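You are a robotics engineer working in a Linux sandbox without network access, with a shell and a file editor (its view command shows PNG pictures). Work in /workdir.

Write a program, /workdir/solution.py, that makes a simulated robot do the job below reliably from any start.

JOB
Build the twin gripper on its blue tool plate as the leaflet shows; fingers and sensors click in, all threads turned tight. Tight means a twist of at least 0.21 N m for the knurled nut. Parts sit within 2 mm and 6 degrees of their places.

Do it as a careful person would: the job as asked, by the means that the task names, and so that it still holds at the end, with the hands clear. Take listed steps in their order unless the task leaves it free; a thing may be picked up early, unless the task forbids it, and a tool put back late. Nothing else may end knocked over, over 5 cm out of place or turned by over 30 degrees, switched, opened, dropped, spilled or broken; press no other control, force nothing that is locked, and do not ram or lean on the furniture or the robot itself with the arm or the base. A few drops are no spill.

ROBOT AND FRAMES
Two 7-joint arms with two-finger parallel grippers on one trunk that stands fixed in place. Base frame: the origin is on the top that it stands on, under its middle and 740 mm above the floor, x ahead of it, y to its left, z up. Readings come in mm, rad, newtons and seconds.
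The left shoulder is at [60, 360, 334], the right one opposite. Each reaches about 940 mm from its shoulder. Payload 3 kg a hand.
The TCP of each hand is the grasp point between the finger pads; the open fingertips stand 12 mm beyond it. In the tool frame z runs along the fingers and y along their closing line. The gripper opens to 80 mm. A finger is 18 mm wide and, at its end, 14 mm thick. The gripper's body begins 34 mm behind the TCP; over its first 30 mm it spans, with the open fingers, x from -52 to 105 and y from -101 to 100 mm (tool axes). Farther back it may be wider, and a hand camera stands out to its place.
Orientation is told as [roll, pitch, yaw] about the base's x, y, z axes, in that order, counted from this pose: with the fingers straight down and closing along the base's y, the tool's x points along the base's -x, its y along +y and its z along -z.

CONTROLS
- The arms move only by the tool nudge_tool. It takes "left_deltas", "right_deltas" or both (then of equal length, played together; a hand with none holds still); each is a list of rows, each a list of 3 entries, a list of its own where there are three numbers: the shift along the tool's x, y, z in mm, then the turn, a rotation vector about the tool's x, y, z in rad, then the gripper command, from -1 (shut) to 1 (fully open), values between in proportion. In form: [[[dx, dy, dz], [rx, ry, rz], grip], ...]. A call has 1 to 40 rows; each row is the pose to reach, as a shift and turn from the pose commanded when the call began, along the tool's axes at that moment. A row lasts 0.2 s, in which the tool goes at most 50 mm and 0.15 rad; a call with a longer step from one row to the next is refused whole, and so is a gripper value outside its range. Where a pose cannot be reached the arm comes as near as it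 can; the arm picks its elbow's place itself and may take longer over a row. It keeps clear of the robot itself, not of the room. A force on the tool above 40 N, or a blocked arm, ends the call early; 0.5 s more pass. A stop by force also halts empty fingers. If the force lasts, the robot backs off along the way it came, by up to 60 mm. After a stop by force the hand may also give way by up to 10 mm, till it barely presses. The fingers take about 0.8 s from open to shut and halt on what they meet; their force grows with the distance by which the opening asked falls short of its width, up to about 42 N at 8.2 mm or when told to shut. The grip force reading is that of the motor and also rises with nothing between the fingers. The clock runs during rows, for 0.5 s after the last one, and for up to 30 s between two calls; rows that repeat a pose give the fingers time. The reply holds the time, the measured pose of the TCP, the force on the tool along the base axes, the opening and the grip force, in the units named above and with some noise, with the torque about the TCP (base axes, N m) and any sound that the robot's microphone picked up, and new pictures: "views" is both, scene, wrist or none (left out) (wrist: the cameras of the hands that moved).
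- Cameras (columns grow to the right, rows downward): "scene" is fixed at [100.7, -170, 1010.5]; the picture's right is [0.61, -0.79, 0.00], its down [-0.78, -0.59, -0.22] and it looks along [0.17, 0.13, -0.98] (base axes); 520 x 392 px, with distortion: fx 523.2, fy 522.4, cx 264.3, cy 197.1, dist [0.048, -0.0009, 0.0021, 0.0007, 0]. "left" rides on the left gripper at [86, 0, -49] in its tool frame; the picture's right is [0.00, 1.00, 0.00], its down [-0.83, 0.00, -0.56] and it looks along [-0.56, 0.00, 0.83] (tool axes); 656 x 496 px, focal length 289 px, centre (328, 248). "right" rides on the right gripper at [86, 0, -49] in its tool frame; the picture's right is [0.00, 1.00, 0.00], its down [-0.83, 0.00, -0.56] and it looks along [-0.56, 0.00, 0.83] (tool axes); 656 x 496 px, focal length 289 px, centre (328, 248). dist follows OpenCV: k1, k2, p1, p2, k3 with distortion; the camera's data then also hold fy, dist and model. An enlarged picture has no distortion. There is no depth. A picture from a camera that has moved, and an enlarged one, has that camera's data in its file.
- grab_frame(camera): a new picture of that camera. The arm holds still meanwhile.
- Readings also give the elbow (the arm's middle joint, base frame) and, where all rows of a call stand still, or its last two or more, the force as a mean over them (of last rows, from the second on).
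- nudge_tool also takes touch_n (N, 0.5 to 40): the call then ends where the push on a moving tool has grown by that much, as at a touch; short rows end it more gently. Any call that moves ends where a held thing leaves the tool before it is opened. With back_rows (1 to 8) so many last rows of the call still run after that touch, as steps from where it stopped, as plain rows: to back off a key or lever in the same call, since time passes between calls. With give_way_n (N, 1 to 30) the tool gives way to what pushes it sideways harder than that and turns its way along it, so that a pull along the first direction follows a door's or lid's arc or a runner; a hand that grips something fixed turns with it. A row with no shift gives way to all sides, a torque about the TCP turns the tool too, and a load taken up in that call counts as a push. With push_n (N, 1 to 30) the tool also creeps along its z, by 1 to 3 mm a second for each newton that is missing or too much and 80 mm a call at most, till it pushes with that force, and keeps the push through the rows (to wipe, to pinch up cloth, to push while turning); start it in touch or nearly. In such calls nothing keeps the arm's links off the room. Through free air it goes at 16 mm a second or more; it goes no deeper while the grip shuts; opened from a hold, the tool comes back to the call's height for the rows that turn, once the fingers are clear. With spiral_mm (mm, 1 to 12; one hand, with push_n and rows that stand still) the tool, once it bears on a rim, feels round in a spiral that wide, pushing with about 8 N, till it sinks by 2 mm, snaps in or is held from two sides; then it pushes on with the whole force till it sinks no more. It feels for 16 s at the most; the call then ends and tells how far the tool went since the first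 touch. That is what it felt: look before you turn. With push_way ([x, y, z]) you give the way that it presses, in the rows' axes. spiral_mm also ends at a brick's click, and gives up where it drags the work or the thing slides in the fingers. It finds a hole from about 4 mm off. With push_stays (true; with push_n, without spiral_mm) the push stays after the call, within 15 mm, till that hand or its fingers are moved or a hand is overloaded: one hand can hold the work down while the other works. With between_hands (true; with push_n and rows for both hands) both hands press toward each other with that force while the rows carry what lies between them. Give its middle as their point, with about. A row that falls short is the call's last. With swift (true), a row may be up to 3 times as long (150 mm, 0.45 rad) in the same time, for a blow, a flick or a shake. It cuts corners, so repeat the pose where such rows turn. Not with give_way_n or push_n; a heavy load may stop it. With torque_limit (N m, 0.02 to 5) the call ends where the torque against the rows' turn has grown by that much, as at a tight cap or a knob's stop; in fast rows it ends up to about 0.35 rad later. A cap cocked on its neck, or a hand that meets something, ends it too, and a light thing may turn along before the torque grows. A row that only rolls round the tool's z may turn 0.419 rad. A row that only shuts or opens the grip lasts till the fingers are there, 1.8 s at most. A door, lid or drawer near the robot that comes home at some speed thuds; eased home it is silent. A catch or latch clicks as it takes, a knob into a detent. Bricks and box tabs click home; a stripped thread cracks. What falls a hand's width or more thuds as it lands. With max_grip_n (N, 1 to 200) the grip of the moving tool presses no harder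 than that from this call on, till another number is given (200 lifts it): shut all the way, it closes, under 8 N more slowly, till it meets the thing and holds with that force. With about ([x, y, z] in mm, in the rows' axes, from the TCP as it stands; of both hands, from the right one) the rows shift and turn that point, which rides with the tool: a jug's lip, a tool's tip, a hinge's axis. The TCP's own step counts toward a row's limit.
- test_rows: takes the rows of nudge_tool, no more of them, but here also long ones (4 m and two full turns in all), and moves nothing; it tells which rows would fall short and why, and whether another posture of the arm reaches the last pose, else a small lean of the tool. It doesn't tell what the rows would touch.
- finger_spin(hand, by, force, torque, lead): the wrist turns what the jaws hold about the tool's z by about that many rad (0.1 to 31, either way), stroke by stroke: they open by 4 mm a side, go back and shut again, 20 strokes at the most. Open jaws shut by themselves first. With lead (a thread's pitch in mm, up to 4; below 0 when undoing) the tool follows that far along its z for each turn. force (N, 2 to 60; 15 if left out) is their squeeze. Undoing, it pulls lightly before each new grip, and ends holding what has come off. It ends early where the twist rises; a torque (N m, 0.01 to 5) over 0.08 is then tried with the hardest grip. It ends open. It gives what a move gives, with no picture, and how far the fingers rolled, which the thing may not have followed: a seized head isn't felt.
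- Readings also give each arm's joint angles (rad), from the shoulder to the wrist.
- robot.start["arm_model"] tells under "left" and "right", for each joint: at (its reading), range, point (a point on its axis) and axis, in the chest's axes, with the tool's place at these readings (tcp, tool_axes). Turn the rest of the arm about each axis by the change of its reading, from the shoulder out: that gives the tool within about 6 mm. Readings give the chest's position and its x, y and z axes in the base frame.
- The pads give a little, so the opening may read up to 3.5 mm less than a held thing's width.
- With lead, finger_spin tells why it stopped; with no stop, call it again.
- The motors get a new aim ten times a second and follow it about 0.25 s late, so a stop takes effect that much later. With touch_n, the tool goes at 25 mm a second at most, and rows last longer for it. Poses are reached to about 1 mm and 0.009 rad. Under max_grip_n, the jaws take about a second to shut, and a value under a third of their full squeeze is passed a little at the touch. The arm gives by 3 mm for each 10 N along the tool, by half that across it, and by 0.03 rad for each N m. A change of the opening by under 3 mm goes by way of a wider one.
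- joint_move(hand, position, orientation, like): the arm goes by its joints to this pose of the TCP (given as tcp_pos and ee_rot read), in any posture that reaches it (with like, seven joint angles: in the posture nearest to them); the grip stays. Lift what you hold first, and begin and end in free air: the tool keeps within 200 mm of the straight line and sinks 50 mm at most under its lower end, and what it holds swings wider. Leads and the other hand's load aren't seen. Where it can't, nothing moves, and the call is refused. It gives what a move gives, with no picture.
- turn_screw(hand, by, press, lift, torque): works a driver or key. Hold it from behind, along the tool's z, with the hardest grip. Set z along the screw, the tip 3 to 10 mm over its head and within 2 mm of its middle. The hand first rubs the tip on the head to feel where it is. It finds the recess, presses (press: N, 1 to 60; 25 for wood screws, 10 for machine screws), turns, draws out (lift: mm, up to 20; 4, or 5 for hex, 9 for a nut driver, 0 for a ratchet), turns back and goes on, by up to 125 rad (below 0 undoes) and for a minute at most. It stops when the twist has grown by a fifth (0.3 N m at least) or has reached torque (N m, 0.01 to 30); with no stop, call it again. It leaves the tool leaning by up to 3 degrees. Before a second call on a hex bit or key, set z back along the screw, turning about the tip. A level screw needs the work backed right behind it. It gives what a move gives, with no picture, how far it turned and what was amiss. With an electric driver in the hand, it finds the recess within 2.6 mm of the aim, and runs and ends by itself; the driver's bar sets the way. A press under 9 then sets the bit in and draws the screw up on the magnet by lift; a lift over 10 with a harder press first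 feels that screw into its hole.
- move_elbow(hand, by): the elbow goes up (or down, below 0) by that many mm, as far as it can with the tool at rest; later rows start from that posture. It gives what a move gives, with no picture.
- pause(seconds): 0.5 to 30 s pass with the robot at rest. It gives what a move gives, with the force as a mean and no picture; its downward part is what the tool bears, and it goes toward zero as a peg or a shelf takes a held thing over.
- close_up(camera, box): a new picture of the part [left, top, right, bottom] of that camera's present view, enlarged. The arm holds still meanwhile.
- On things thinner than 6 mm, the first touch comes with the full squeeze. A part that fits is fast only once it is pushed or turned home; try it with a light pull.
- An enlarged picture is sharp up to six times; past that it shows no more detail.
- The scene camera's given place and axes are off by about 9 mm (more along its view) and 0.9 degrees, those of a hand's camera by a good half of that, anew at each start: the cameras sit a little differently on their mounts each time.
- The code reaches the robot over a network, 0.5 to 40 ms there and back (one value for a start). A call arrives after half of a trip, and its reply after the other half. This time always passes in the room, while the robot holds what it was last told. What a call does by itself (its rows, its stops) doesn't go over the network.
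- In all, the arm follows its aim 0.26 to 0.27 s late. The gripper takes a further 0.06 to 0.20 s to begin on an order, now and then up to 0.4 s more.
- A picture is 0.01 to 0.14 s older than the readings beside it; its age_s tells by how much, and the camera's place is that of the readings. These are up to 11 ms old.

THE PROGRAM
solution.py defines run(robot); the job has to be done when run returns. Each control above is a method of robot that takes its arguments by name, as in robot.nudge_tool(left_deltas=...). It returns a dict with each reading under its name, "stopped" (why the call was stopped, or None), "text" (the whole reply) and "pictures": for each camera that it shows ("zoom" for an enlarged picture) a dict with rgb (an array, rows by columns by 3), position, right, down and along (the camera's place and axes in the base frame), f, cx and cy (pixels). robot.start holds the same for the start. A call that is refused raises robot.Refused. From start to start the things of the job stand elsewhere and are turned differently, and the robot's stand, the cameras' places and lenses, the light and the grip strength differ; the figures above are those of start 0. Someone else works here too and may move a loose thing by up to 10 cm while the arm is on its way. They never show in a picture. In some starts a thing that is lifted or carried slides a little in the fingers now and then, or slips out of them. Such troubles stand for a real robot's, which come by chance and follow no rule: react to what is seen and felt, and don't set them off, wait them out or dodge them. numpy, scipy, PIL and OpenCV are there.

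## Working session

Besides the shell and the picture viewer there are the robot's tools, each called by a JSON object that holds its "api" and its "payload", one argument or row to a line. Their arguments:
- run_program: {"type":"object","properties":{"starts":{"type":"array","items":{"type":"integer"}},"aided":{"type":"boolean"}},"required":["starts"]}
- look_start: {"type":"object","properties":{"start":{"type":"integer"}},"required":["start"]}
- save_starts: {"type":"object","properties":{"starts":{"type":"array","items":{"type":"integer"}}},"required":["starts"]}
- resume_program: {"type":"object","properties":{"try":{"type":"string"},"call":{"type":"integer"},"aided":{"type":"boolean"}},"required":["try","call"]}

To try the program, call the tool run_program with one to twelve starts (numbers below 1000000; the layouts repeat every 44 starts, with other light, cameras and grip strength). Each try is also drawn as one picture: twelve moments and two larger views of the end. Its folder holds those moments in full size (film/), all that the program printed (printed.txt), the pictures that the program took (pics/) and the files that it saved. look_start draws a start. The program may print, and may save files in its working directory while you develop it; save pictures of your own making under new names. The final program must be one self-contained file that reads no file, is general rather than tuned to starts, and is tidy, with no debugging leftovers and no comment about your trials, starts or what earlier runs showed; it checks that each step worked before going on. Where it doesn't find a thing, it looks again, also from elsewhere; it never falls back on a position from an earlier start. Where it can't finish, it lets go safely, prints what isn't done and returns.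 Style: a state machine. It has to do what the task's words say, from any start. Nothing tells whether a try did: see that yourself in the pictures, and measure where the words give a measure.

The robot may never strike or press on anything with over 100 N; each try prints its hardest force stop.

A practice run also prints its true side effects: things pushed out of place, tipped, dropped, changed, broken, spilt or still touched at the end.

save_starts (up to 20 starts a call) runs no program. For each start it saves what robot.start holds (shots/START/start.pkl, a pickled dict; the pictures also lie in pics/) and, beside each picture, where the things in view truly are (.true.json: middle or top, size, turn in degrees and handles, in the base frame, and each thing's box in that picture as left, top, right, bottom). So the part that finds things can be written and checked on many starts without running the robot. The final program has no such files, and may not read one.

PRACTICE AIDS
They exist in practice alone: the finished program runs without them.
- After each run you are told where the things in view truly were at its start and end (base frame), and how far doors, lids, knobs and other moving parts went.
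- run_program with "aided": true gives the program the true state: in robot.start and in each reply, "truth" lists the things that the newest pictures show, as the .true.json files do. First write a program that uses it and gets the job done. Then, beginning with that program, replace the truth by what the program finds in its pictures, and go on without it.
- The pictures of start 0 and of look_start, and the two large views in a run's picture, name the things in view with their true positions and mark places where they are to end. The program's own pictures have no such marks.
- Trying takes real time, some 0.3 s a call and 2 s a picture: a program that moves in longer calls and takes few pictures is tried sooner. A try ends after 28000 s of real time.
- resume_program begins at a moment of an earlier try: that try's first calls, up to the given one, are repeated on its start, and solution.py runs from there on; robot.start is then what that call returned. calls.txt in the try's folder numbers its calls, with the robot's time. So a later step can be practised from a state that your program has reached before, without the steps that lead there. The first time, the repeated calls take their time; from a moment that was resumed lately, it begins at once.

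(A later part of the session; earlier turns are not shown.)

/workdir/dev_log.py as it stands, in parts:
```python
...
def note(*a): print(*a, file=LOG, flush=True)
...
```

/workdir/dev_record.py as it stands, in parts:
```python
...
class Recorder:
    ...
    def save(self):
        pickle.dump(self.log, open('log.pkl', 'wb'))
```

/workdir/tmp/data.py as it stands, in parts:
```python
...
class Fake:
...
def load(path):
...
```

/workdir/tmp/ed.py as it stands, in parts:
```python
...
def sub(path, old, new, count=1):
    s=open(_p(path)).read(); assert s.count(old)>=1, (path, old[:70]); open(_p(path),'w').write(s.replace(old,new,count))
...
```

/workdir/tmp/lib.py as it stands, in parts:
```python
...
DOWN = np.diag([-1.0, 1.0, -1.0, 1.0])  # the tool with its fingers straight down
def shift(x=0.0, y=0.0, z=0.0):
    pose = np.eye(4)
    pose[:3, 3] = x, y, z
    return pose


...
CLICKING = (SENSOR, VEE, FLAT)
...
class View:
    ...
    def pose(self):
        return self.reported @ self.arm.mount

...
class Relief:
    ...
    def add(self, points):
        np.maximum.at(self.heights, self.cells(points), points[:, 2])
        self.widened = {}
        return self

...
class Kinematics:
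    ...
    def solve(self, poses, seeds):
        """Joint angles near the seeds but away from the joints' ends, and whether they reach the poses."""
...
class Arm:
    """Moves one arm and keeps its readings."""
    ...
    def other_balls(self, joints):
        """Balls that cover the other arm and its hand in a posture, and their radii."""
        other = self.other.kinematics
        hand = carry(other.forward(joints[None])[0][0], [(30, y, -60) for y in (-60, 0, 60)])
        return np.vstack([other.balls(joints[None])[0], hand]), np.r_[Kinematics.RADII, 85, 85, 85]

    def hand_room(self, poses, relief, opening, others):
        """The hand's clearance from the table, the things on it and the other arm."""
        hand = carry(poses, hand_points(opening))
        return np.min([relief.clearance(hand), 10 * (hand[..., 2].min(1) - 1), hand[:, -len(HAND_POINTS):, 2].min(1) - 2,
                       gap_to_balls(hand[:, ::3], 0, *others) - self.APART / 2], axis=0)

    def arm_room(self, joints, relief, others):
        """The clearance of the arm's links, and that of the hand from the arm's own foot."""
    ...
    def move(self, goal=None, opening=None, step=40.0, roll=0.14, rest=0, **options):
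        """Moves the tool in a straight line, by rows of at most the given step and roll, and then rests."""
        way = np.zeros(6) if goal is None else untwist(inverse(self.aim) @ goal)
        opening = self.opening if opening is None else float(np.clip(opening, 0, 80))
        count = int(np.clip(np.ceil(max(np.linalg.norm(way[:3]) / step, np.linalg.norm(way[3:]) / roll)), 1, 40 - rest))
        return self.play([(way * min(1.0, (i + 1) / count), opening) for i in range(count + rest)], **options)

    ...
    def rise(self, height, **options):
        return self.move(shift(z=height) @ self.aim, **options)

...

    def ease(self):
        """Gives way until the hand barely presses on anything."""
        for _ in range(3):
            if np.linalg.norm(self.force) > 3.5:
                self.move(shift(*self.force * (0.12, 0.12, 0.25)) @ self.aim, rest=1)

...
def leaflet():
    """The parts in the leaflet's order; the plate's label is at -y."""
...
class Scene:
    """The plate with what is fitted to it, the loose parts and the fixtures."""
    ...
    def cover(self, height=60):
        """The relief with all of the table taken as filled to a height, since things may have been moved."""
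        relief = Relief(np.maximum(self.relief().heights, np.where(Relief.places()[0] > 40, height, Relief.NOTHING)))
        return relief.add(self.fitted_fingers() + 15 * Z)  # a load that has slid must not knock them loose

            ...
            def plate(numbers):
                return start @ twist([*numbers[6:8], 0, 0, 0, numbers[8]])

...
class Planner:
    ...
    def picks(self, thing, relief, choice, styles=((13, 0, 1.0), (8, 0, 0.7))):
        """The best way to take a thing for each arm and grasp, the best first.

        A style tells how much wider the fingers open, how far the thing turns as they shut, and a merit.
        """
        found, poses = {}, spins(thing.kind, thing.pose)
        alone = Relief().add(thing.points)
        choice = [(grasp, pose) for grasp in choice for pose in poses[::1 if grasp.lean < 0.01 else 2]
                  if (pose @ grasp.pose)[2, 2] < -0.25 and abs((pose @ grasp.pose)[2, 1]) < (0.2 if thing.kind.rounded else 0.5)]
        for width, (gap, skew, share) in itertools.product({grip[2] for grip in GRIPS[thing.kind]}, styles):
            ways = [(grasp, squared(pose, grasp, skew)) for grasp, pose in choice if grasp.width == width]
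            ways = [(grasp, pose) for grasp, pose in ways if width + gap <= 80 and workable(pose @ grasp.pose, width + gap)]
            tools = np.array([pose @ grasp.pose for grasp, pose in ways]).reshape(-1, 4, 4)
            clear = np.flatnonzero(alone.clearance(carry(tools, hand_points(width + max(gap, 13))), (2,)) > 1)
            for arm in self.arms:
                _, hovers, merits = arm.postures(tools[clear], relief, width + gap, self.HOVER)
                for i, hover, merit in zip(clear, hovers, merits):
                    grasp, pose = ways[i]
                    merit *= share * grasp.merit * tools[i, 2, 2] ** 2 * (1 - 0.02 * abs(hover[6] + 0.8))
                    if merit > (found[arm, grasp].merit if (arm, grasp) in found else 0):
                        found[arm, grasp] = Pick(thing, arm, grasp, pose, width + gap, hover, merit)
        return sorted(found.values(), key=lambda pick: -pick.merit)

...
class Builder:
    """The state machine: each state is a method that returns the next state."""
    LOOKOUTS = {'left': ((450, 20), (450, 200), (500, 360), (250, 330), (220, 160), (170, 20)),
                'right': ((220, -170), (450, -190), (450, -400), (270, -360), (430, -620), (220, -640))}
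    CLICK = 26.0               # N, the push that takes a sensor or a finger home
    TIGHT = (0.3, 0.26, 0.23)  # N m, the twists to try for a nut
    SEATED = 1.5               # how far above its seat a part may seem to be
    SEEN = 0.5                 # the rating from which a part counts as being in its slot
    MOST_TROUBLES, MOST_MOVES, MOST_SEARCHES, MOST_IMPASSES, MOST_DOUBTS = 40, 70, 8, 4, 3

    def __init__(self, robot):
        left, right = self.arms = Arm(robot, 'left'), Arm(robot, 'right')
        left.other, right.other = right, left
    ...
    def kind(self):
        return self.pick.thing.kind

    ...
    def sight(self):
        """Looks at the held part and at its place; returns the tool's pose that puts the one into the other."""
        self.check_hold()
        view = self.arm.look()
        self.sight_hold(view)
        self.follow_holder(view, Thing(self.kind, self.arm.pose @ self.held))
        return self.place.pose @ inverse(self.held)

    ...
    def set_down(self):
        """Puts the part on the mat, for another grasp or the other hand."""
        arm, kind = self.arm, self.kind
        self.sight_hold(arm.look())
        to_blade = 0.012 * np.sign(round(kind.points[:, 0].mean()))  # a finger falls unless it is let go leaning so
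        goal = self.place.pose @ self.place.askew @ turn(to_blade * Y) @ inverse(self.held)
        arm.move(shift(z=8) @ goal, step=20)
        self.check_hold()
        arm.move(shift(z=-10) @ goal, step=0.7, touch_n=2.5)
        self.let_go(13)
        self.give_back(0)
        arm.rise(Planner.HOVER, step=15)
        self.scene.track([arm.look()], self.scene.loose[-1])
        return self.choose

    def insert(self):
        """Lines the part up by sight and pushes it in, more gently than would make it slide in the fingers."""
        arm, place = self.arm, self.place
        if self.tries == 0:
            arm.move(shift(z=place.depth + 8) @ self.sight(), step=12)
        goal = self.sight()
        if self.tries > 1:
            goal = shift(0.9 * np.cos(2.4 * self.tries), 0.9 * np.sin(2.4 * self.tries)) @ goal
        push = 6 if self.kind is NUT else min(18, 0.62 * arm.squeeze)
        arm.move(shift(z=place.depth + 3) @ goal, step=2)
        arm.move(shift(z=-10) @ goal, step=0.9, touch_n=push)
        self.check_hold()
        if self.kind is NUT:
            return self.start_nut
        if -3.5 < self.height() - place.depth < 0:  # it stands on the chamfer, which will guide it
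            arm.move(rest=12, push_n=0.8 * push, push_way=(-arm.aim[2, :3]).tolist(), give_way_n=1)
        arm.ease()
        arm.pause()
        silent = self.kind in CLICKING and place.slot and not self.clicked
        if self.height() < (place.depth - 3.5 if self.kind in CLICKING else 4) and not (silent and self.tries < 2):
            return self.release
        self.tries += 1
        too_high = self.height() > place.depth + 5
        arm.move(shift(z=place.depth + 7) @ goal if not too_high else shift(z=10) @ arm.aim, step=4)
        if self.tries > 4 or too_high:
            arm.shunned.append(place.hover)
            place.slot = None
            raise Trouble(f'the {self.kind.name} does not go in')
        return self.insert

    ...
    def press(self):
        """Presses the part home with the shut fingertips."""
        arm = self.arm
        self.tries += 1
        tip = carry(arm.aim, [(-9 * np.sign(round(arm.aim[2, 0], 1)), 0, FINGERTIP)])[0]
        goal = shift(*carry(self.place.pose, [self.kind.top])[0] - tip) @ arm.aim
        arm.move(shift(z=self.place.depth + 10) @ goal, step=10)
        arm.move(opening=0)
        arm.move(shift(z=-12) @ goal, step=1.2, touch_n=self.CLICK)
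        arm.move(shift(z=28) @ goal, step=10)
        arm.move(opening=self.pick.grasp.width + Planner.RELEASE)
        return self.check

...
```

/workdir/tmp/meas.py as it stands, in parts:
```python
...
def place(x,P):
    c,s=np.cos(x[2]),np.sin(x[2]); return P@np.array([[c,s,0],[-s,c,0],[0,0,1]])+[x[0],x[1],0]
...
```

```bash
cd /workdir/tmp && python - <<'E'
import pickle,numpy as np
L=pickle.load(open('/workdir/runs/036_start429/log.pkl','rb'))
print(L[0][2]['text'][:900])
for i in range(1,6):
    n,kw,r,t=L[i]
    print(i,n,t,str(kw)[:300]); 
    if isinstance(r,dict) and 'right_tcp_pos' in r: print('   ',np.round(r['right_tcp_pos']),np.round(r['right_joint angles'],2),r['right_elbow'],r['stopped'])
E
cd ..; grep -n -B12 -A6 "passed its limit\|mv#227" runs/036_start403/log.txt | cut -c1-170 | head -40;  grep -n -B6 -A6 "mv#207" runs/036_start428/log.txt | cut -c1-170
```

```text
t: 0.0
left_tcp_pos: [536.6, 159.8, 265.2]
left_ee_rot: [0.0, 0.0, 0.0]
left_force: [-0.9, 0.1, -1.3]
left_moment: [-0.02, 0.01, -0.02]
left_grip_width: 79.8
left_grasp_force: 0.2
left_joint angles: [-0.066, -0.012, 0.464, 2.265, 0.007, 0.887, 0.393]
left_elbow: [130.6, 327.2, 651.6]
right_tcp_pos: [459.8, -244.1, 292.9]
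right_ee_rot: [0.0, 0.0, 0.0]
right_force: [-0.7, -0.4, 1.0]
right_moment: [-0.02, -0.02, 0.03]
right_grip_width: 80.1
right_grasp_force: 0.0
right_joint angles: [0.853, -0.41, -0.557, 2.543, -0.258, 0.969, 0.485]
right_elbow: [51.8, -435.2, 655.3]
chest position: [0.1, -0.0, 334.1]
chest axes: [[1.0, 0.0004, 0.0], [-0.0004, 1.0, 0.0], [0.0, 0.0, 1.0]]
1 nudge_tool begin {'left_deltas': [[[26.650000000000006, 0.0, -18.700000000000003], [0.0, 0.0, 0.0], -1.0], [[53.30000000000001, 0.0, -37.400000000000006], [0.0, 0.0, 0.0], -1.0], [[79.95000000000002, 0.0, -56.10000000000001], [0.0, 0.0, 0.0], -1.0], [[106.60000000000002, 0.0, -74.80000000000001], [0.0, 0.0, 0.0], -1
    [ 460. -244.  293.] [ 0.86 -0.41 -0.56  2.54 -0.26  0.97  0.48] [51.8, -435.2, 655.3] None
2 nudge_tool begin {'right_deltas': [[[14.900000000000006, 0.0, -23.55000000000001], [0.0, 0.0, 0.0], -1.0], [[29.80000000000001, 0.0, -47.10000000000002], [0.0, 0.0, 0.0], -1.0]]}
    [ 451. -243.  306.] [ 0.84 -0.45 -0.53  2.54 -0.27  1.02  0.5 ] [42.6, -442.6, 646.6] stopped in row 2 (right hand): the arm was blocked (forearm on something outside); the commanded pose is now the measured one
3 joint_move survey {'hand': 'right', 'position': [432.60358979385103, -736.8241468618387, 260.5262090213908], 'orientation': [-0.07639436982533375, 0.015682871683655897, -0.12501816283881784], 'like': [0.7, 0.22, -1.5, 2.25, 0.2, 0.85, -0.8]}
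    [ 432. -737.  261.] [ 0.68  0.19 -1.48  2.25  0.17  0.85 -0.77] [163.9, -380.5, 643.3] None
4 joint_move survey {'hand': 'left', 'position': [487.8936672922448, 41.87792028703723, 271.2169711941256], 'orientation': [8.854398825253185e-09, 0.5949999757856888, 0.5235987953907877], 'like': [0.3658846296131801, 0.20615789213593597, 0.11443961791506763, 1.9687353474068277, 0.48319637260990056, 1.3420314439738297, 
    [ 432. -737.  260.] [ 0.68  0.19 -1.48  2.25  0.17  0.85 -0.77] [163.9, -380.5, 643.3] None
5 grab_frame survey {'camera': 'left'}
191-== choose call 213 t=443 real=441 cpu=63
192-   PLAN right knurled nut at [208. -75.   8.] up1.0 lean 0 w28 open 41 m0.46 q[ 1.1 -0.1  0.   3.   0.   0.2 -1.5] -> the knurled nut on the left m0.29 stroke 60 cpu 
193-== approach call 213 t=443 real=443 cpu=65
194-== grip call 216 t=448 real=445 cpu=65
195-== deliver call 221 t=456 real=450 cpu=65
196-== insert call 223 t=459 real=452 cpu=65
197-      hold [ 0.   0.  -0.   0.  -0.2 -0. ] s=0.65 true-est [ 0.7 -0.7 -0.5] tilt 0
198-      plate d [0.3 0.3] 0.1 r=0.92
199-   mv#224  part-place [-0.6 -1.3 15.3] F [0.3 0.5 0.4] w27.1 sq28 
200-      hold [-0.3  0.1 -0.  -0.  -0.2 -0. ] s=0.79 true-est [ 1.2 -1.3 -0.1] tilt 0
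201-      plate d [0. 0.] 0.1 r=0.89
202-   mv#226  part-place [1.2 0.2 9.5] F [-0.5  0.7 -0.9] w27.1 sq28 
203:   mv#227 touch6 part-place [-0.2  0.1  8.3] F [-0.3 -0.1  1.1] w27.1 sq28 row 3 (right): the force on the tool passed its li
204-== start_nut call 228 t=464 real=458 cpu=66
205-   mv#228 push_6 torqu0.1 part-place [0.3 0.1 7.9] F [-0.4 -1.9  5. ] w27.1 sq28 
206-   mv#229  part-place [0.3 0.3 7.9] F [-1.  -2.   3.3] w27.1 sq28 
207-   mv#230  part-place [0.3 0.1 7.9] F [0.2 0.1 0.3] w27.1 sq28 
208-   mv#231  part-place [0.3 0.1 7.8] F [ 0.2 -0.2  0.9] w35.3 sq0 
209-   mv#232  tool [ 0.1 -0.   1.9  0.1 -0.  -0.2] F [ 0.5  0.2 -0.2] w35.3 sq0 
174-   PLAN right knurled nut at [333. 266.   8.] up1.0 lean 23 w28 open 41 m0.85 q[ 1.   0.6  0.2  1.9  0.2  0.2 -0.7] -> [468. 274.] m1.00 stroke 0 cpu 8
175-== approach call 193 t=399 real=416 cpu=67
176-== grip call 199 t=415 real=424 cpu=68
177-== deliver call 204 t=424 real=428 cpu=68
178-== set_down call 206 t=428 real=432 cpu=68
179-      hold [-0.1  0.1  0.  -0.  -0.   0. ] s=0.55 true-est [-0.1  1.  -0.4] tilt 0
180:   mv#207  part-place [-0.7 -0.2 11.4] F [0.2 0.4 1.4] w0.2 sq0 row 4 (right): the force on the tool passed its li
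181-   !! set_down: the knurled nut is not in the fingers
182-== recover call 208 t=430 real=434 cpu=68
183-== choose call 210 t=432 real=436 cpu=68
184-== find call 210 t=432 real=436 cpu=68
185-      seated knurled nut dz 0.00 r=0.00 true [20.0, 36.0] yaw -56.0 off 105
186-   stock plate0.91 sensor0.85 vee0.83 flat0.82 sensor0.81 vee0.81 flat0.80 nut0.93 stand0.93 stand0.92 missing [] []
```

```bash
cd /workdir && ls runs/036_start429 runs/036_start429/film | head -40
```

```text
runs/036_start429:
calls.txt
film
film.png
hist.pkl
holds.pkl
last.pkl
log.pkl
log.txt
mounts.pkl
pics
printed.txt
scene.pkl
solution.py

runs/036_start429/film:
00_0s.png
01_22s.png
02_92s.png
03_120s.png
04_156s.png
05_195s.png
06_279s.png
07_362s.png
08_455s.png
09_566s.png
10_782s.png
11_871s.png
```

```bash
cd /workdir/tmp && cat > t108.py <<'E'
from data import *
rows=[]
for p in sorted(glob.glob('/workdir/runs/0[23]*_start*/scene.pkl')):
    d=pickle.load(open(p,'rb')); n=int(p.split('start')[-1].split('/')[0])
    f=Fake(); f.start=d['start']; arms=[Arm(f,x) for x in('left','right')]; arms[0].other,arms[1].other=arms[1],arms[0]
    rel=Scene().cover(125); r=[n,n%44]
    for a in arms:
        goal=shift(430, np.clip(a.pose[1, 3], -620, 620), max(a.pose[2, 3], 340)) @ DOWN
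        q=a.kinematics.solve(goal[None],a.joints[None])[0]
        o=a.other_balls(a.other.joints)
        r+=[*a.pose[:3,3].round(),a.hand_room(a.pose[None],rel,80,o)[0],a.arm_room(a.joints[None],rel,o)[0],a.hand_room(goal[None],rel,0,o)[0],a.arm_room(q,rel,o)[0]]
    rows.append(r)
R=np.array(rows); np.save('starts.npy',R)
R=R[np.argsort(R[:,1])]
seen=set()
for r in R:
    if r[1] not in seen: seen.add(r[1]); print(*[f'{max(v,-99):.0f}' for v in r],sep='\t')
print(R.min(0).round(),R.max(0).round())
E
timeout 500 python t108.py
```

```text
0	0	480	72	237	24	24	24	24	479	-99	304	24	24	24	24
1	1	612	-18	285	2	24	24	24	452	-99	320	24	24	24	24
266	2	484	195	300	24	24	24	24	598	-99	270	4	24	24	14
267	3	626	-91	246	-36	14	24	24	446	-99	333	24	24	24	24
92	4	546	-99	284	24	24	24	24	390	-99	237	24	24	24	24
269	5	679	166	304	-99	-99	24	24	473	-99	338	24	24	24	14
6	6	484	-33	332	24	24	24	24	510	-99	255	24	24	24	24
403	7	553	60	321	24	24	24	24	528	-99	288	24	24	24	24
272	8	580	-1	241	8	24	24	24	483	-99	244	24	24	24	24
9	9	493	198	328	24	24	24	24	503	-99	258	24	24	24	24
186	10	545	40	301	24	24	24	24	425	-99	246	24	14	24	14
363	11	557	58	295	24	24	24	24	419	-99	280	24	14	24	14
276	12	485	19	321	24	24	24	24	513	-99	239	24	24	24	24
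189	13	558	0	292	24	24	24	24	308	-99	344	24	-99	24	-99
278	14	602	138	319	24	24	24	24	560	-99	293	24	24	24	14
191	15	632	289	341	14	8	24	24	632	-99	324	14	8	24	14
280	16	671	151	338	-99	-99	24	24	615	-99	262	-20	24	24	8
193	17	682	151	253	-99	-99	24	24	446	-99	328	24	24	24	14
370	18	632	26	237	-45	8	24	24	501	-99	252	24	24	24	24
239	19	599	-65	280	8	24	24	24	358	-99	336	24	24	24	24
240	20	485	-16	243	24	24	24	24	510	-99	259	24	24	24	24
109	21	557	-54	293	24	24	24	24	430	-99	336	24	24	24	24
242	22	550	228	316	24	24	24	24	694	-99	241	-99	-99	24	14
243	23	485	-2	274	24	24	24	24	370	-99	314	24	14	24	14
24	24	649	38	274	-99	-99	24	24	469	-99	346	24	24	24	24
157	25	515	-6	249	24	24	24	24	423	-99	283	24	24	24	24
26	26	627	-26	308	14	14	24	24	442	-99	347	24	24	24	24
247	27	630	156	275	-7	14	24	24	476	-99	297	24	24	24	14
248	28	565	64	322	24	24	24	24	458	-99	305	24	24	24	24
249	29	677	141	304	-99	-99	24	24	553	-99	262	24	24	24	14
250	30	537	62	289	24	24	24	24	429	-99	347	24	24	24	24
163	31	457	331	331	24	24	24	24	596	-99	294	14	24	24	24
428	32	560	27	319	24	24	24	24	504	-99	258	24	24	24	24
253	33	555	154	339	24	24	24	24	502	-99	241	24	24	24	14
430	34	567	140	345	24	24	24	24	490	-99	312	24	24	24	14
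387	35	644	128	245	-38	-99	24	24	490	-99	330	24	24	24	14
168	36	554	80	256	24	24	24	24	508	-99	339	24	24	24	24
169	37	553	-87	344	24	24	24	24	456	-99	244	24	24	24	24
126	38	530	182	340	24	24	24	24	495	-99	340	24	24	24	14
171	39	566	230	329	24	24	24	24	492	-99	241	24	24	24	14
436	40	623	-59	296	13	14	24	24	346	-99	328	24	24	24	24
305	41	549	-99	268	24	24	24	24	398	-99	282	24	24	24	24
130	42	549	-11	266	24	24	24	24	474	-99	282	24	24	24	24
43	43	557	-60	332	24	24	24	24	365	-99	285	24	-99	24	-99
[    0.     0.   457.  -106.   237. -1770. -1636.    24.    24.    69.  -780.   237. -1772. -1638.    24. -1519.] [ 436.   43.  695.  331.  345.   24.   24.   24.   24.  694. -158.  347.   24.   24.   24.   24.]
```

```bash
cd /workdir/tmp && cat > e71.py <<'E'
from ed import *
sub('i_build','''        for arm in self.arms:
            arm.move(shift(430, np.clip(arm.pose[1, 3], -620, 620), max(arm.pose[2, 3], 340)) @ DOWN, opening=0)
''','''        """Brings both hands over the mat; one that is far out comes in high, clear of the leaflet."""
        for arm in self.arms:
            x, y, z = arm.pose[:3, 3]
            arm.move(shift(np.clip(x, 430, 520), np.clip(y, -620, 620), max(z, 340) if x > 520 else z) @ DOWN, opening=0)
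''')
sub('e_arm','''    def ease(self):''','''    def bear_down(self, force):
        """Pushes straight down for a while and gives way to the sides, so that what it pushes is not canted."""
        self.move(rest=12, push_n=force, push_way=(-self.aim[2, :3]).tolist(), give_way_n=1)

    def ease(self):''')
sub('i_build','''            arm.move(rest=12, push_n=0.8 * push, push_way=(-arm.aim[2, :3]).tolist(), give_way_n=1)
''','''            arm.bear_down(0.8 * push)
''')
sub('i_build','''        arm.move(shift(z=-12) @ goal, step=1.2, touch_n=self.CLICK)
''','''        arm.move(shift(z=-6) @ goal, step=1.2, touch_n=3)
        arm.bear_down(self.CLICK)
''')
sub('i_build','CLICK = 26.0','CLICK = 20.0')
sub('i_build','''        arm.move(shift(z=8) @ goal, step=20)
''','''        arm.move(shift(z=8) @ goal, step=5, touch_n=10)
''')
sub('i_build','''@ self.sight(), step=12)''','''@ self.sight(), step=5, touch_n=10)''')
E
python e71.py; cd ..; cat > exp_pop.py <<'E'


release0 = Builder.release
def release(self):
    if self.kind in CLICKING and self.place.slot:
        self.nclick = getattr(self, 'nclick', 0) + 1
        if not hasattr(self, 'popat'): self.popat = np.random.default_rng(int(abs(self.scene.plate.pose[0, 3]) * 1000)).choice(np.arange(1, 7), 4, replace=False)
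        if getattr(self, 'hidden', 0): self.arm.pops += self.hidden; self.hidden = 0
        if self.nclick in self.popat and self.clicked:
            p0, s0 = self.arm.pops, self.arm.snaps
            for i in range(6):
                self.arm.rise(1.5, step=0.7, rest=1)
                if self.arm.pops > p0: break
            note('   !! TESTPOP', self.kind.name, self.arm.pops - p0)
            if self.nclick == self.popat[0] and self.nclick < 6: self.hidden = self.arm.pops - p0; self.arm.pops = p0
    return release0(self)
Builder.release = release
E
python build.py dev_record.py dev_log.py exp_pop.py; cat src/c_vision.py src/f_search.py
```

```text
2646 lines


# ---------------------------------------------------------------- pictures

PICTURE = np.array([656.0, 496.0])
FOCAL = 289.0
MAT_COLOUR = np.array([-0.31, -0.2, 4.7], np.float32)
FOOT = 60, 360  # where the left arm stands; the right one is opposite
CAMERA = shift(86, 0, -49) @ turn(-0.595 * Y) @ turn(np.pi / 2 * Z)  # in the tool frame


def edge_field(image, floor):
    """Per pixel the clear edge that runs there, as cos and sin of twice its normal's angle."""
    dx, dy = (cv2.Sobel(image, cv2.CV_32F, *order, scale=1 / 8) for order in ((1, 0), (0, 1)))
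    xx, yy, xy = (cv2.GaussianBlur((a * b).sum(2), (0, 0), 0.6) for a, b in ((dx, dx), (dy, dy), (dx, dy)))
    return np.dstack([xx - yy, 2 * xy]) / (xx + yy + floor ** 2)[..., None]


def sample(image, pixels):
    """An image's values at an array of pixels; zero outside of it."""
    flat = pixels.reshape(-1, 2).astype(np.float32)
    padded = np.resize(flat, (len(flat) // 1000 + 1, 1000, 2))
    values = cv2.remap(image, padded, None, cv2.INTER_LINEAR)
    return values.reshape(-1, *image.shape[2:])[:len(flat)].reshape(pixels.shape[:-1] + image.shape[2:])


def ramp(values, none, full):
    """Zero at one bound and beyond, one at the other bound and beyond."""
    return np.clip((values - none) / (full - none), 0, 1)


def from_feet(x, y):
    """How far places are from the nearer arm's foot."""
    return np.hypot(x - FOOT[0], abs(y) - FOOT[1])


def behind_feet(points, eye):
    """Which points are hidden by the foot of an arm."""
    return np.any([Rod(60, -10, 400, at=(FOOT[0], side * FOOT[1])).blocks(np.array(points), eye) for side in SIDES], axis=0)


class View:
    """One picture of a hand camera."""

    def __init__(self, picture, arm, past_load=False):
        self.arm, self.opening = arm, arm.width
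        self.covered = [arm.load] if past_load and len(arm.load) else []
        self.rgb = picture['rgb']
        self.focal, self.centre = picture['f'], np.array([picture['cx'], picture['cy']]) - 0.5
        self.reported = shift(*picture['position'])
        axes = np.array([picture['right'], picture['down'], picture['along']]).T
        self.reported[:3, :3] = Rotation.from_matrix(axes).as_matrix()
        self.tool = self.reported @ inverse(CAMERA)
        colours = self.colours()[::4, ::4]
        greenish = (abs(colours - MAT_COLOUR) < (0.15, 0.15, 1.2)).all(-1)
        if greenish.mean() > 0.25 and self.focal < 1.5 * FOCAL:
            arm.mat_colour = np.median(colours[greenish], axis=0)

    @property
    def pose(self):
        return self.reported @ self.arm.mount

    @property
    def eye(self):
        return self.pose[:3, 3]

    def project(self, points):
        seen = carry(inverse(self.pose), points)
        return seen[..., :2] / np.maximum(seen[..., 2:], 1) * self.focal + self.centre

    def scale(self, point):
        """Pixels per mm at a point."""
        return self.focal / max((point - self.eye) @ self.pose[:3, 2], 1)

    def colours(self):
        """Per pixel the logarithms of red over green, of blue over green and of green."""
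        red, green, blue = cv2.split(np.log(cv2.GaussianBlur(self.rgb.astype(np.float32), (0, 0), 0.7) + 4))
        return np.dstack([red - green, blue - green, green])

    def paints(self):
        """Per pixel how well it matches each paint (0 to 255), judged against the mat's colour."""
        red, blue, light = cv2.split(self.colours() - self.arm.mat_colour)
        glare = 0.7 * ramp(self.rgb[..., :2].min(2).astype(np.float32), 240, 252)
        matches = {
            'mat': ramp(np.hypot(red, blue), 0.12, 0.06) * ramp(light, -1.6, -1.1),
            'grey': ramp(np.hypot(red - 0.3, blue - 0.13), 0.22, 0.13) * ramp(light, -1.3, -0.8),
            'dark': ramp(light, -0.3, -0.8),
            'blue': ramp(blue - red, 0.15, 0.4) * ramp(blue, 0.15, 0.3),
            'green': ramp(red, -0.15, -0.4) * ramp(blue, 0.2, 0.0),
            'orange': ramp(red, 0.48, 0.62) * ramp(blue, 0.0, -0.2),
            'yellow': ramp(blue, -0.15, -0.35) * ramp(abs(red - 0.38), 0.25, 0.15) * ramp(light, -0.8, -0.4),
            'brass': np.maximum(ramp(blue - 0.4 * red, -0.1, -0.25) * ramp(abs(red - 0.3), 0.5, 0.38), glare)}
        matches['not mat'] = 1 - matches['mat']
        return (255 * np.dstack([matches[paint] for paint in PAINTS])).astype(np.uint8)

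    def tone(self):
        return cv2.GaussianBlur(np.sqrt(self.rgb.astype(np.float32)), (0, 0), 0.6)

    def edge_field(self):
        return edge_field(self.tone, 0.25)

    def free(self):
        """One where the picture is not covered by the hand itself."""
        mask = np.ones(self.rgb.shape[:2], np.uint8)
        for points in [box.corners for box in finger_boxes(self.opening) + HAND[:1]] + self.covered:
            points = carry(self.tool, points + 1.2 * np.sign(points - points.mean(0)))
            cv2.fillConvexPoly(mask, cv2.convexHull(self.project(points).round().astype(np.int32)), 0)
        return cv2.erode(mask, np.ones((5, 5), np.uint8), borderValue=0)

    def sees(self, points, others=()):
        """Which points show in the picture, with other things standing in the way."""
        seen = (sample(self.free, self.project(points)) > 0) & ~behind_feet(points, self.eye)
        for other in others:
            if seen.any():
                to_other = inverse(other.pose)
                seen[seen] = ~other.kind.blocks(carry(to_other, points[seen]), carry(to_other, [self.eye])[0])
        return seen

    def skyline(self, points):
        """Per pixel the height of the highest one among the points that show there."""
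        heights = np.zeros(self.rgb.shape[:2], np.float32)
        pixels = self.project(points).round().astype(int)[:, ::-1]
        inside = ((pixels >= 0) & (pixels < heights.shape)).all(1)
        np.maximum.at(heights, tuple(pixels[inside].T), points[inside, 2])
        return cv2.morphologyEx(heights, cv2.MORPH_CLOSE, np.ones((2 * int(self.focal / 200 + 1) + 1,) * 2, np.uint8))

    def edges_of(self, kind, pose, others=()):
        """The edge samples of a thing that show in this picture, in its own frame."""
        edges = kind.visible_edges(carry(inverse(pose), [self.eye])[0])
        points = carry(pose, edges[:, :3])
        return edges[self.sees(points + 1.2 * unit(self.eye - points), others)]

    def edge_support(self, kind, pose, others):
        """For each edge sample in view, how clearly the picture has an edge along it."""
        edges = self.edges_of(kind, pose, others)
        points, directions = carry(pose, edges[:, :3]), edges[:, 3:] @ pose[:3, :3].T
        du, dv = unit(self.project(points + 0.1 * directions) - self.project(points)).T
        normals = unit(cross(points - self.eye, directions))
        found = sample(self.edge_field, self.project(points + np.array([-0.5, 0, 0.5])[:, None, None] * normals))
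        return np.max(found[..., 0] * (dv ** 2 - du ** 2) - found[..., 1] * 2 * du * dv, axis=0)

    def paint_support(self, kind, pose, others):
        """For each patch in view, how well it has its paint.

        Metal mirrors the ground unless it faces up: bare metal tells nothing then, and brass may look dark, above all on the plate.
        """
        patches = kind.visible_patches(carry(inverse(pose), [self.eye])[0])
        points, normals = carry(pose, patches[:, :3]), patches[:, 3:6] @ pose[:3, :3].T
        paints, facing_up = patches[:, 6].astype(int), normals[:, 2] > 0.6
        matches = sample(self.paints, self.project(points)) / 255
        darkened = ((paints == PAINTS.index('brass')) & ~facing_up) * (1.0 if carry(pose, [kind.middle])[0, 2] > 11 else 0.6)
        support = np.maximum(matches[np.arange(len(paints)), paints], darkened * matches[:, PAINTS.index('dark')])
        return support[((paints > PAINTS.index('dark')) | facing_up) & self.sees(points + 0.5 * normals, others)]

    def find_edges(self, points, directions, reach):
        """For each edge sample a plane through the eye and the picture's nearest edge, and a weight."""
        normals = unit(cross(points - self.eye, directions))
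        pixel = 1 / self.scale(points.mean(0))
        reach = max(reach, 1.3 * pixel)
        step = max(0.5 * pixel, reach / 12)
        offsets = np.arange(-np.ceil(reach / step) - 2, np.ceil(reach / step) + 3) * step
        grid = points[:, None] + normals[:, None] * offsets[:, None]
        profile = np.mean([sample(self.tone, self.project(grid + along * directions[:, None]))
                           for along in (-0.6, 0, 0.6)], axis=0)
        slope = np.linalg.norm(profile[:, 2:] - profile[:, :-2], axis=2)
        before, here, after = slope[:, :-2], slope[:, 1:-1], slope[:, 2:]
        offsets = offsets[2:-2]
        appeal = np.where((here >= before) & (here > after), np.sqrt(here), 0) * np.exp(-(offsets / reach) ** 2)
        best = np.arange(len(points)), appeal.argmax(1)
        bend = np.maximum(2 * here[best] - before[best] - after[best], 1e-6)
        offset = offsets[best[1]] + step * np.clip((after[best] - before[best]) / bend / 2, -0.5, 0.5)
        weight = (appeal[best] > 0) * here[best] ** 2 / (here[best] ** 2 + 0.5 ** 2)
        return unit(cross(points + normals * offset[:, None] - self.eye, directions)), weight


def fit(kind, views, model, spreads, reaches, others=()):
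    """The numbers for which model(numbers, view), a pose, lays a thing's edges on the pictures'."""
    spreads = np.asarray(spreads, float)
    numbers = np.zeros(len(spreads))
    for reach in reaches:
        found = []
        for view in views:
            pose = model(numbers, view)
            edges = view.edges_of(kind, pose, others)
            if len(edges) > 5:
                points = carry(pose, edges[:, :3])
                normals, weights = view.find_edges(points, edges[:, 3:] @ pose[:3, :3].T, reach)
                slopes = [((carry(model(numbers + 1e-3 * change, view), edges[:, :3]) - points) * normals).sum(1)
                          for change in np.diag(spreads)]
                noise = np.full(len(points), np.hypot(0.15, 0.4 / view.scale(points.mean(0))))
                found.append(np.c_[((points - view.eye) * normals).sum(1), weights, noise, 1e3 * np.array(slopes).T])
        if not found:
            break
        found = np.vstack(found)
        (misses, weights, noise), slopes = found[:, :3].T, found[:, 3:]
        step = np.zeros(len(spreads))
        for _ in range(5):
            trust = weights / noise ** 2 / (1 + ((misses + slopes @ step) / np.maximum(noise, reach / 4)) ** 2) / 6
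            step = -np.linalg.solve(slopes.T @ (slopes * trust[:, None]) + np.eye(len(spreads)),
                                    slopes.T @ (misses * trust) + numbers / spreads)
        numbers = numbers + step * spreads
    return numbers


# ---------------------------------------------------------------- finding things

FOUND, PLAIN = 0.6, 0.74  # the ratings from which a thing counts as seen, and as plainly seen


@dataclass(eq=False)
class Thing:
    kind: Kind
    pose: np.ndarray
    rating: float = 0.0

    @property
    def middle(self):
        return carry(self.pose, [self.kind.middle])[0]

    @property
    def points(self):
        return carry(self.pose, self.kind.points)

    @property
    def plain(self):
        """Whether it was clearly seen, and stands or lies squarely on the table."""
        return self.rating > PLAIN and any(abs(self.pose[2] - rest[2]).max() < 0.01 for rest in self.kind.rests)

    def overlap(self, other):
        """The share of the smaller thing that is inside the larger one."""
        if np.linalg.norm(self.middle - other.middle) > self.kind.radius + other.kind.radius:
            return 0.0
        small, large = sorted((self, other), key=lambda thing: thing.kind.radius)
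        return large.kind.holds(carry(inverse(large.pose), small.points), 0.3).mean()


def rate(kind, pose, views, others=()):
    """How well the pictures bear out a thing at a pose: about 0.8 if it is there, None if it is hidden."""
    edges = np.concatenate([view.edge_support(kind, pose, others) for view in views])
    paints = np.concatenate([view.paint_support(kind, pose, others) for view in views])
    if len(edges) < 20 or len(paints) < 4:
        return None
    return float(np.sqrt(max(edges.mean(), 0) * paints.mean()))


def refine(thing, views, others=(), freedom=(3, 3, 0, 0, 0, 0.15), reaches=(3, 2, 1.2, 1)):
    """The thing shifted and turned about its middle, within the freedom, to fit the pictures."""
    middle = thing.middle
    free = np.flatnonzero(freedom)

    def model(numbers, _=None):
        six = np.zeros(6)
        six[free] = numbers
        return shift(*middle) @ twist(six) @ shift(*-middle) @ thing.pose

    views = [view for view in views if view.sees(carry(thing.pose, thing.kind.coarse)).any()]
    if not views:
        return Thing(thing.kind, thing.pose)
    pose = model(fit(thing.kind, views, model, np.array(freedom)[free], reaches, others))
    return Thing(thing.kind, pose, rate(thing.kind, pose, views, others) or 0.0)


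def peaks(scores, least, span):
    """The cells that have the highest score within a span, the highest first."""
    cells = np.argwhere((scores == cv2.dilate(scores, np.ones((span, span), np.uint8))) & (scores > least))
    return sorted(map(tuple, cells), key=lambda cell: -scores[cell])


class Volume:
    """The mean of what several pictures show at each point of a grid above the table, but for what a relief hides."""
    LEVEL = 4.0
    LEVELS = 33
    BORDER = 56  # cells
    FULL = 16    # the whole number that stands for one in the maps

    def __init__(self, views, low, high, relief=None):
        first, last = (np.array(Relief.cells(np.array(corner))) for corner in (low, high))
        self.window = tuple(slice(a, b) for a, b in zip(first, last))
        self.places = np.dstack([place[self.window] for place in Relief.places()])
        self.shape = self.places.shape[:2]
        self.views, self.relief, self.layers = views, relief or Relief(), {}
        surface = self.relief.surface()
        self.skylines = [view.skyline(surface) for view in views]

    def near(self, point, reach):
        return Volume(self.views, point[:2] - reach, point[:2] + reach, self.relief)

    def paint(self, name, height):
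        inner = slice(self.BORDER, -self.BORDER)
        return self.layer(round(height / self.LEVEL))[PAINTS.index(name), inner, inner] / self.FULL

    def layer(self, level):
        if level not in self.layers:
            self.layers[level] = self.make_layer(level)
        return self.layers[level]

    def make_layer(self, level):
        """One map for each paint and two for the edges, with a blank border."""
        points = np.dstack([self.places, np.full(self.shape, level * self.LEVEL)])
        total, count = np.zeros(self.shape + (len(PAINTS) + 2,), np.float32), np.zeros(self.shape, np.float32)
        for view, skyline in zip(self.views, self.skylines):
            pixels = view.project(points)
            seen = cv2.erode(sample(view.free, pixels), np.ones((3, 3), np.uint8))
            seen *= np.maximum(sample(skyline, pixels), self.relief.heights[self.window]) < level * self.LEVEL + 3
            paints, edges = sample(view.paints, pixels) / np.float32(255), edge_field(sample(view.tone, pixels), 0.35)
            total += np.dstack([paints, edges]) * seen[..., None]
            count += seen
        maps = np.moveaxis(np.rint(self.FULL * total / (count[..., None] + 0.2)), -1, 0).astype(np.int8)
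        return np.pad(maps, ((0, 0), (self.BORDER,) * 2, (self.BORDER,) * 2))

    def gather(self, points, channels, weights):
        """For a thing at each place, the weighted sum of the maps at its samples."""
        cells = np.rint(points / (Relief.CELL, Relief.CELL, self.LEVEL)).astype(int)
        cells = np.clip(cells + (self.BORDER, self.BORDER, 0), 0, (2 * self.BORDER, 2 * self.BORDER, self.LEVELS - 1))
        total = np.zeros(self.shape, np.int16)
        for (i, j, level), channel, weight in zip(cells, channels, np.rint(self.FULL * weights).astype(np.int16)):
            if weight:
                total += weight * self.layer(int(level))[channel, i:i + self.shape[0], j:j + self.shape[1]]
        return total / np.float32(self.FULL ** 2)

    def match(self, pose, edges, patches):
        """For each place how well a thing with these samples would fit there."""
        points, (dx, dy, _) = carry(pose, edges[:, :3]), pose[:3, :3] @ edges[:, 3:].T
        channels = np.repeat([len(PAINTS), len(PAINTS) + 1], len(edges))
        along = self.gather(np.vstack([points, points]), channels, np.r_[dx ** 2 - dy ** 2, -2 * dx * dy])
        painted = self.gather(carry(pose, patches[:, :3]), patches[:, 6].astype(int), np.ones(len(patches)))
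        return np.maximum(along, 0) * painted / np.float32(len(edges) * len(patches))

    def candidates(self, kind, rest, count):
        """The likeliest poses for a thing that rests in the given way, by what shows of it from above."""
        upright = kind.rounded and abs(rest[2, 2]) > 0.99
        poses = [turn(yaw * Z) @ rest for yaw in circle(1 if upright else int(np.clip(kind.radius, 16, 60)) // 2 * 2)]
        eye = carry(inverse(rest), [3000 * Z])[0]
        edges, patches = kind.visible_edges(eye), kind.visible_patches(eye)
        best, best_pose = np.zeros(self.shape, np.float32), np.zeros(self.shape, np.uint8)
        for number, pose in enumerate(poses):
            scores = self.match(pose, edges[::len(edges) // 90 + 1], patches[::len(patches) // 50 + 1])
            best_pose[scores > best] = number
            np.maximum(best, scores, out=best)
        return [Thing(kind, shift(*self.places[peak]) @ poses[best_pose[peak]], np.sqrt(best[peak]))
                for peak in peaks(best, 0.04, 7)[:count]]

    def blobs(self, open_mat):
        """The places on the free mat where the pictures show something, the plainest first."""
        if open_mat is None:
            return []
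        free = (cv2.erode(open_mat.astype(np.uint8), np.ones((7, 7), np.uint8)) > 0) & (self.relief.widen(4) < 0)
        something = cv2.GaussianBlur(self.paint('not mat', 4) * free[self.window], (0, 0), 2.5)
        return [self.places[peak] for peak in peaks(something, 0.25, 21)[:5]]
```

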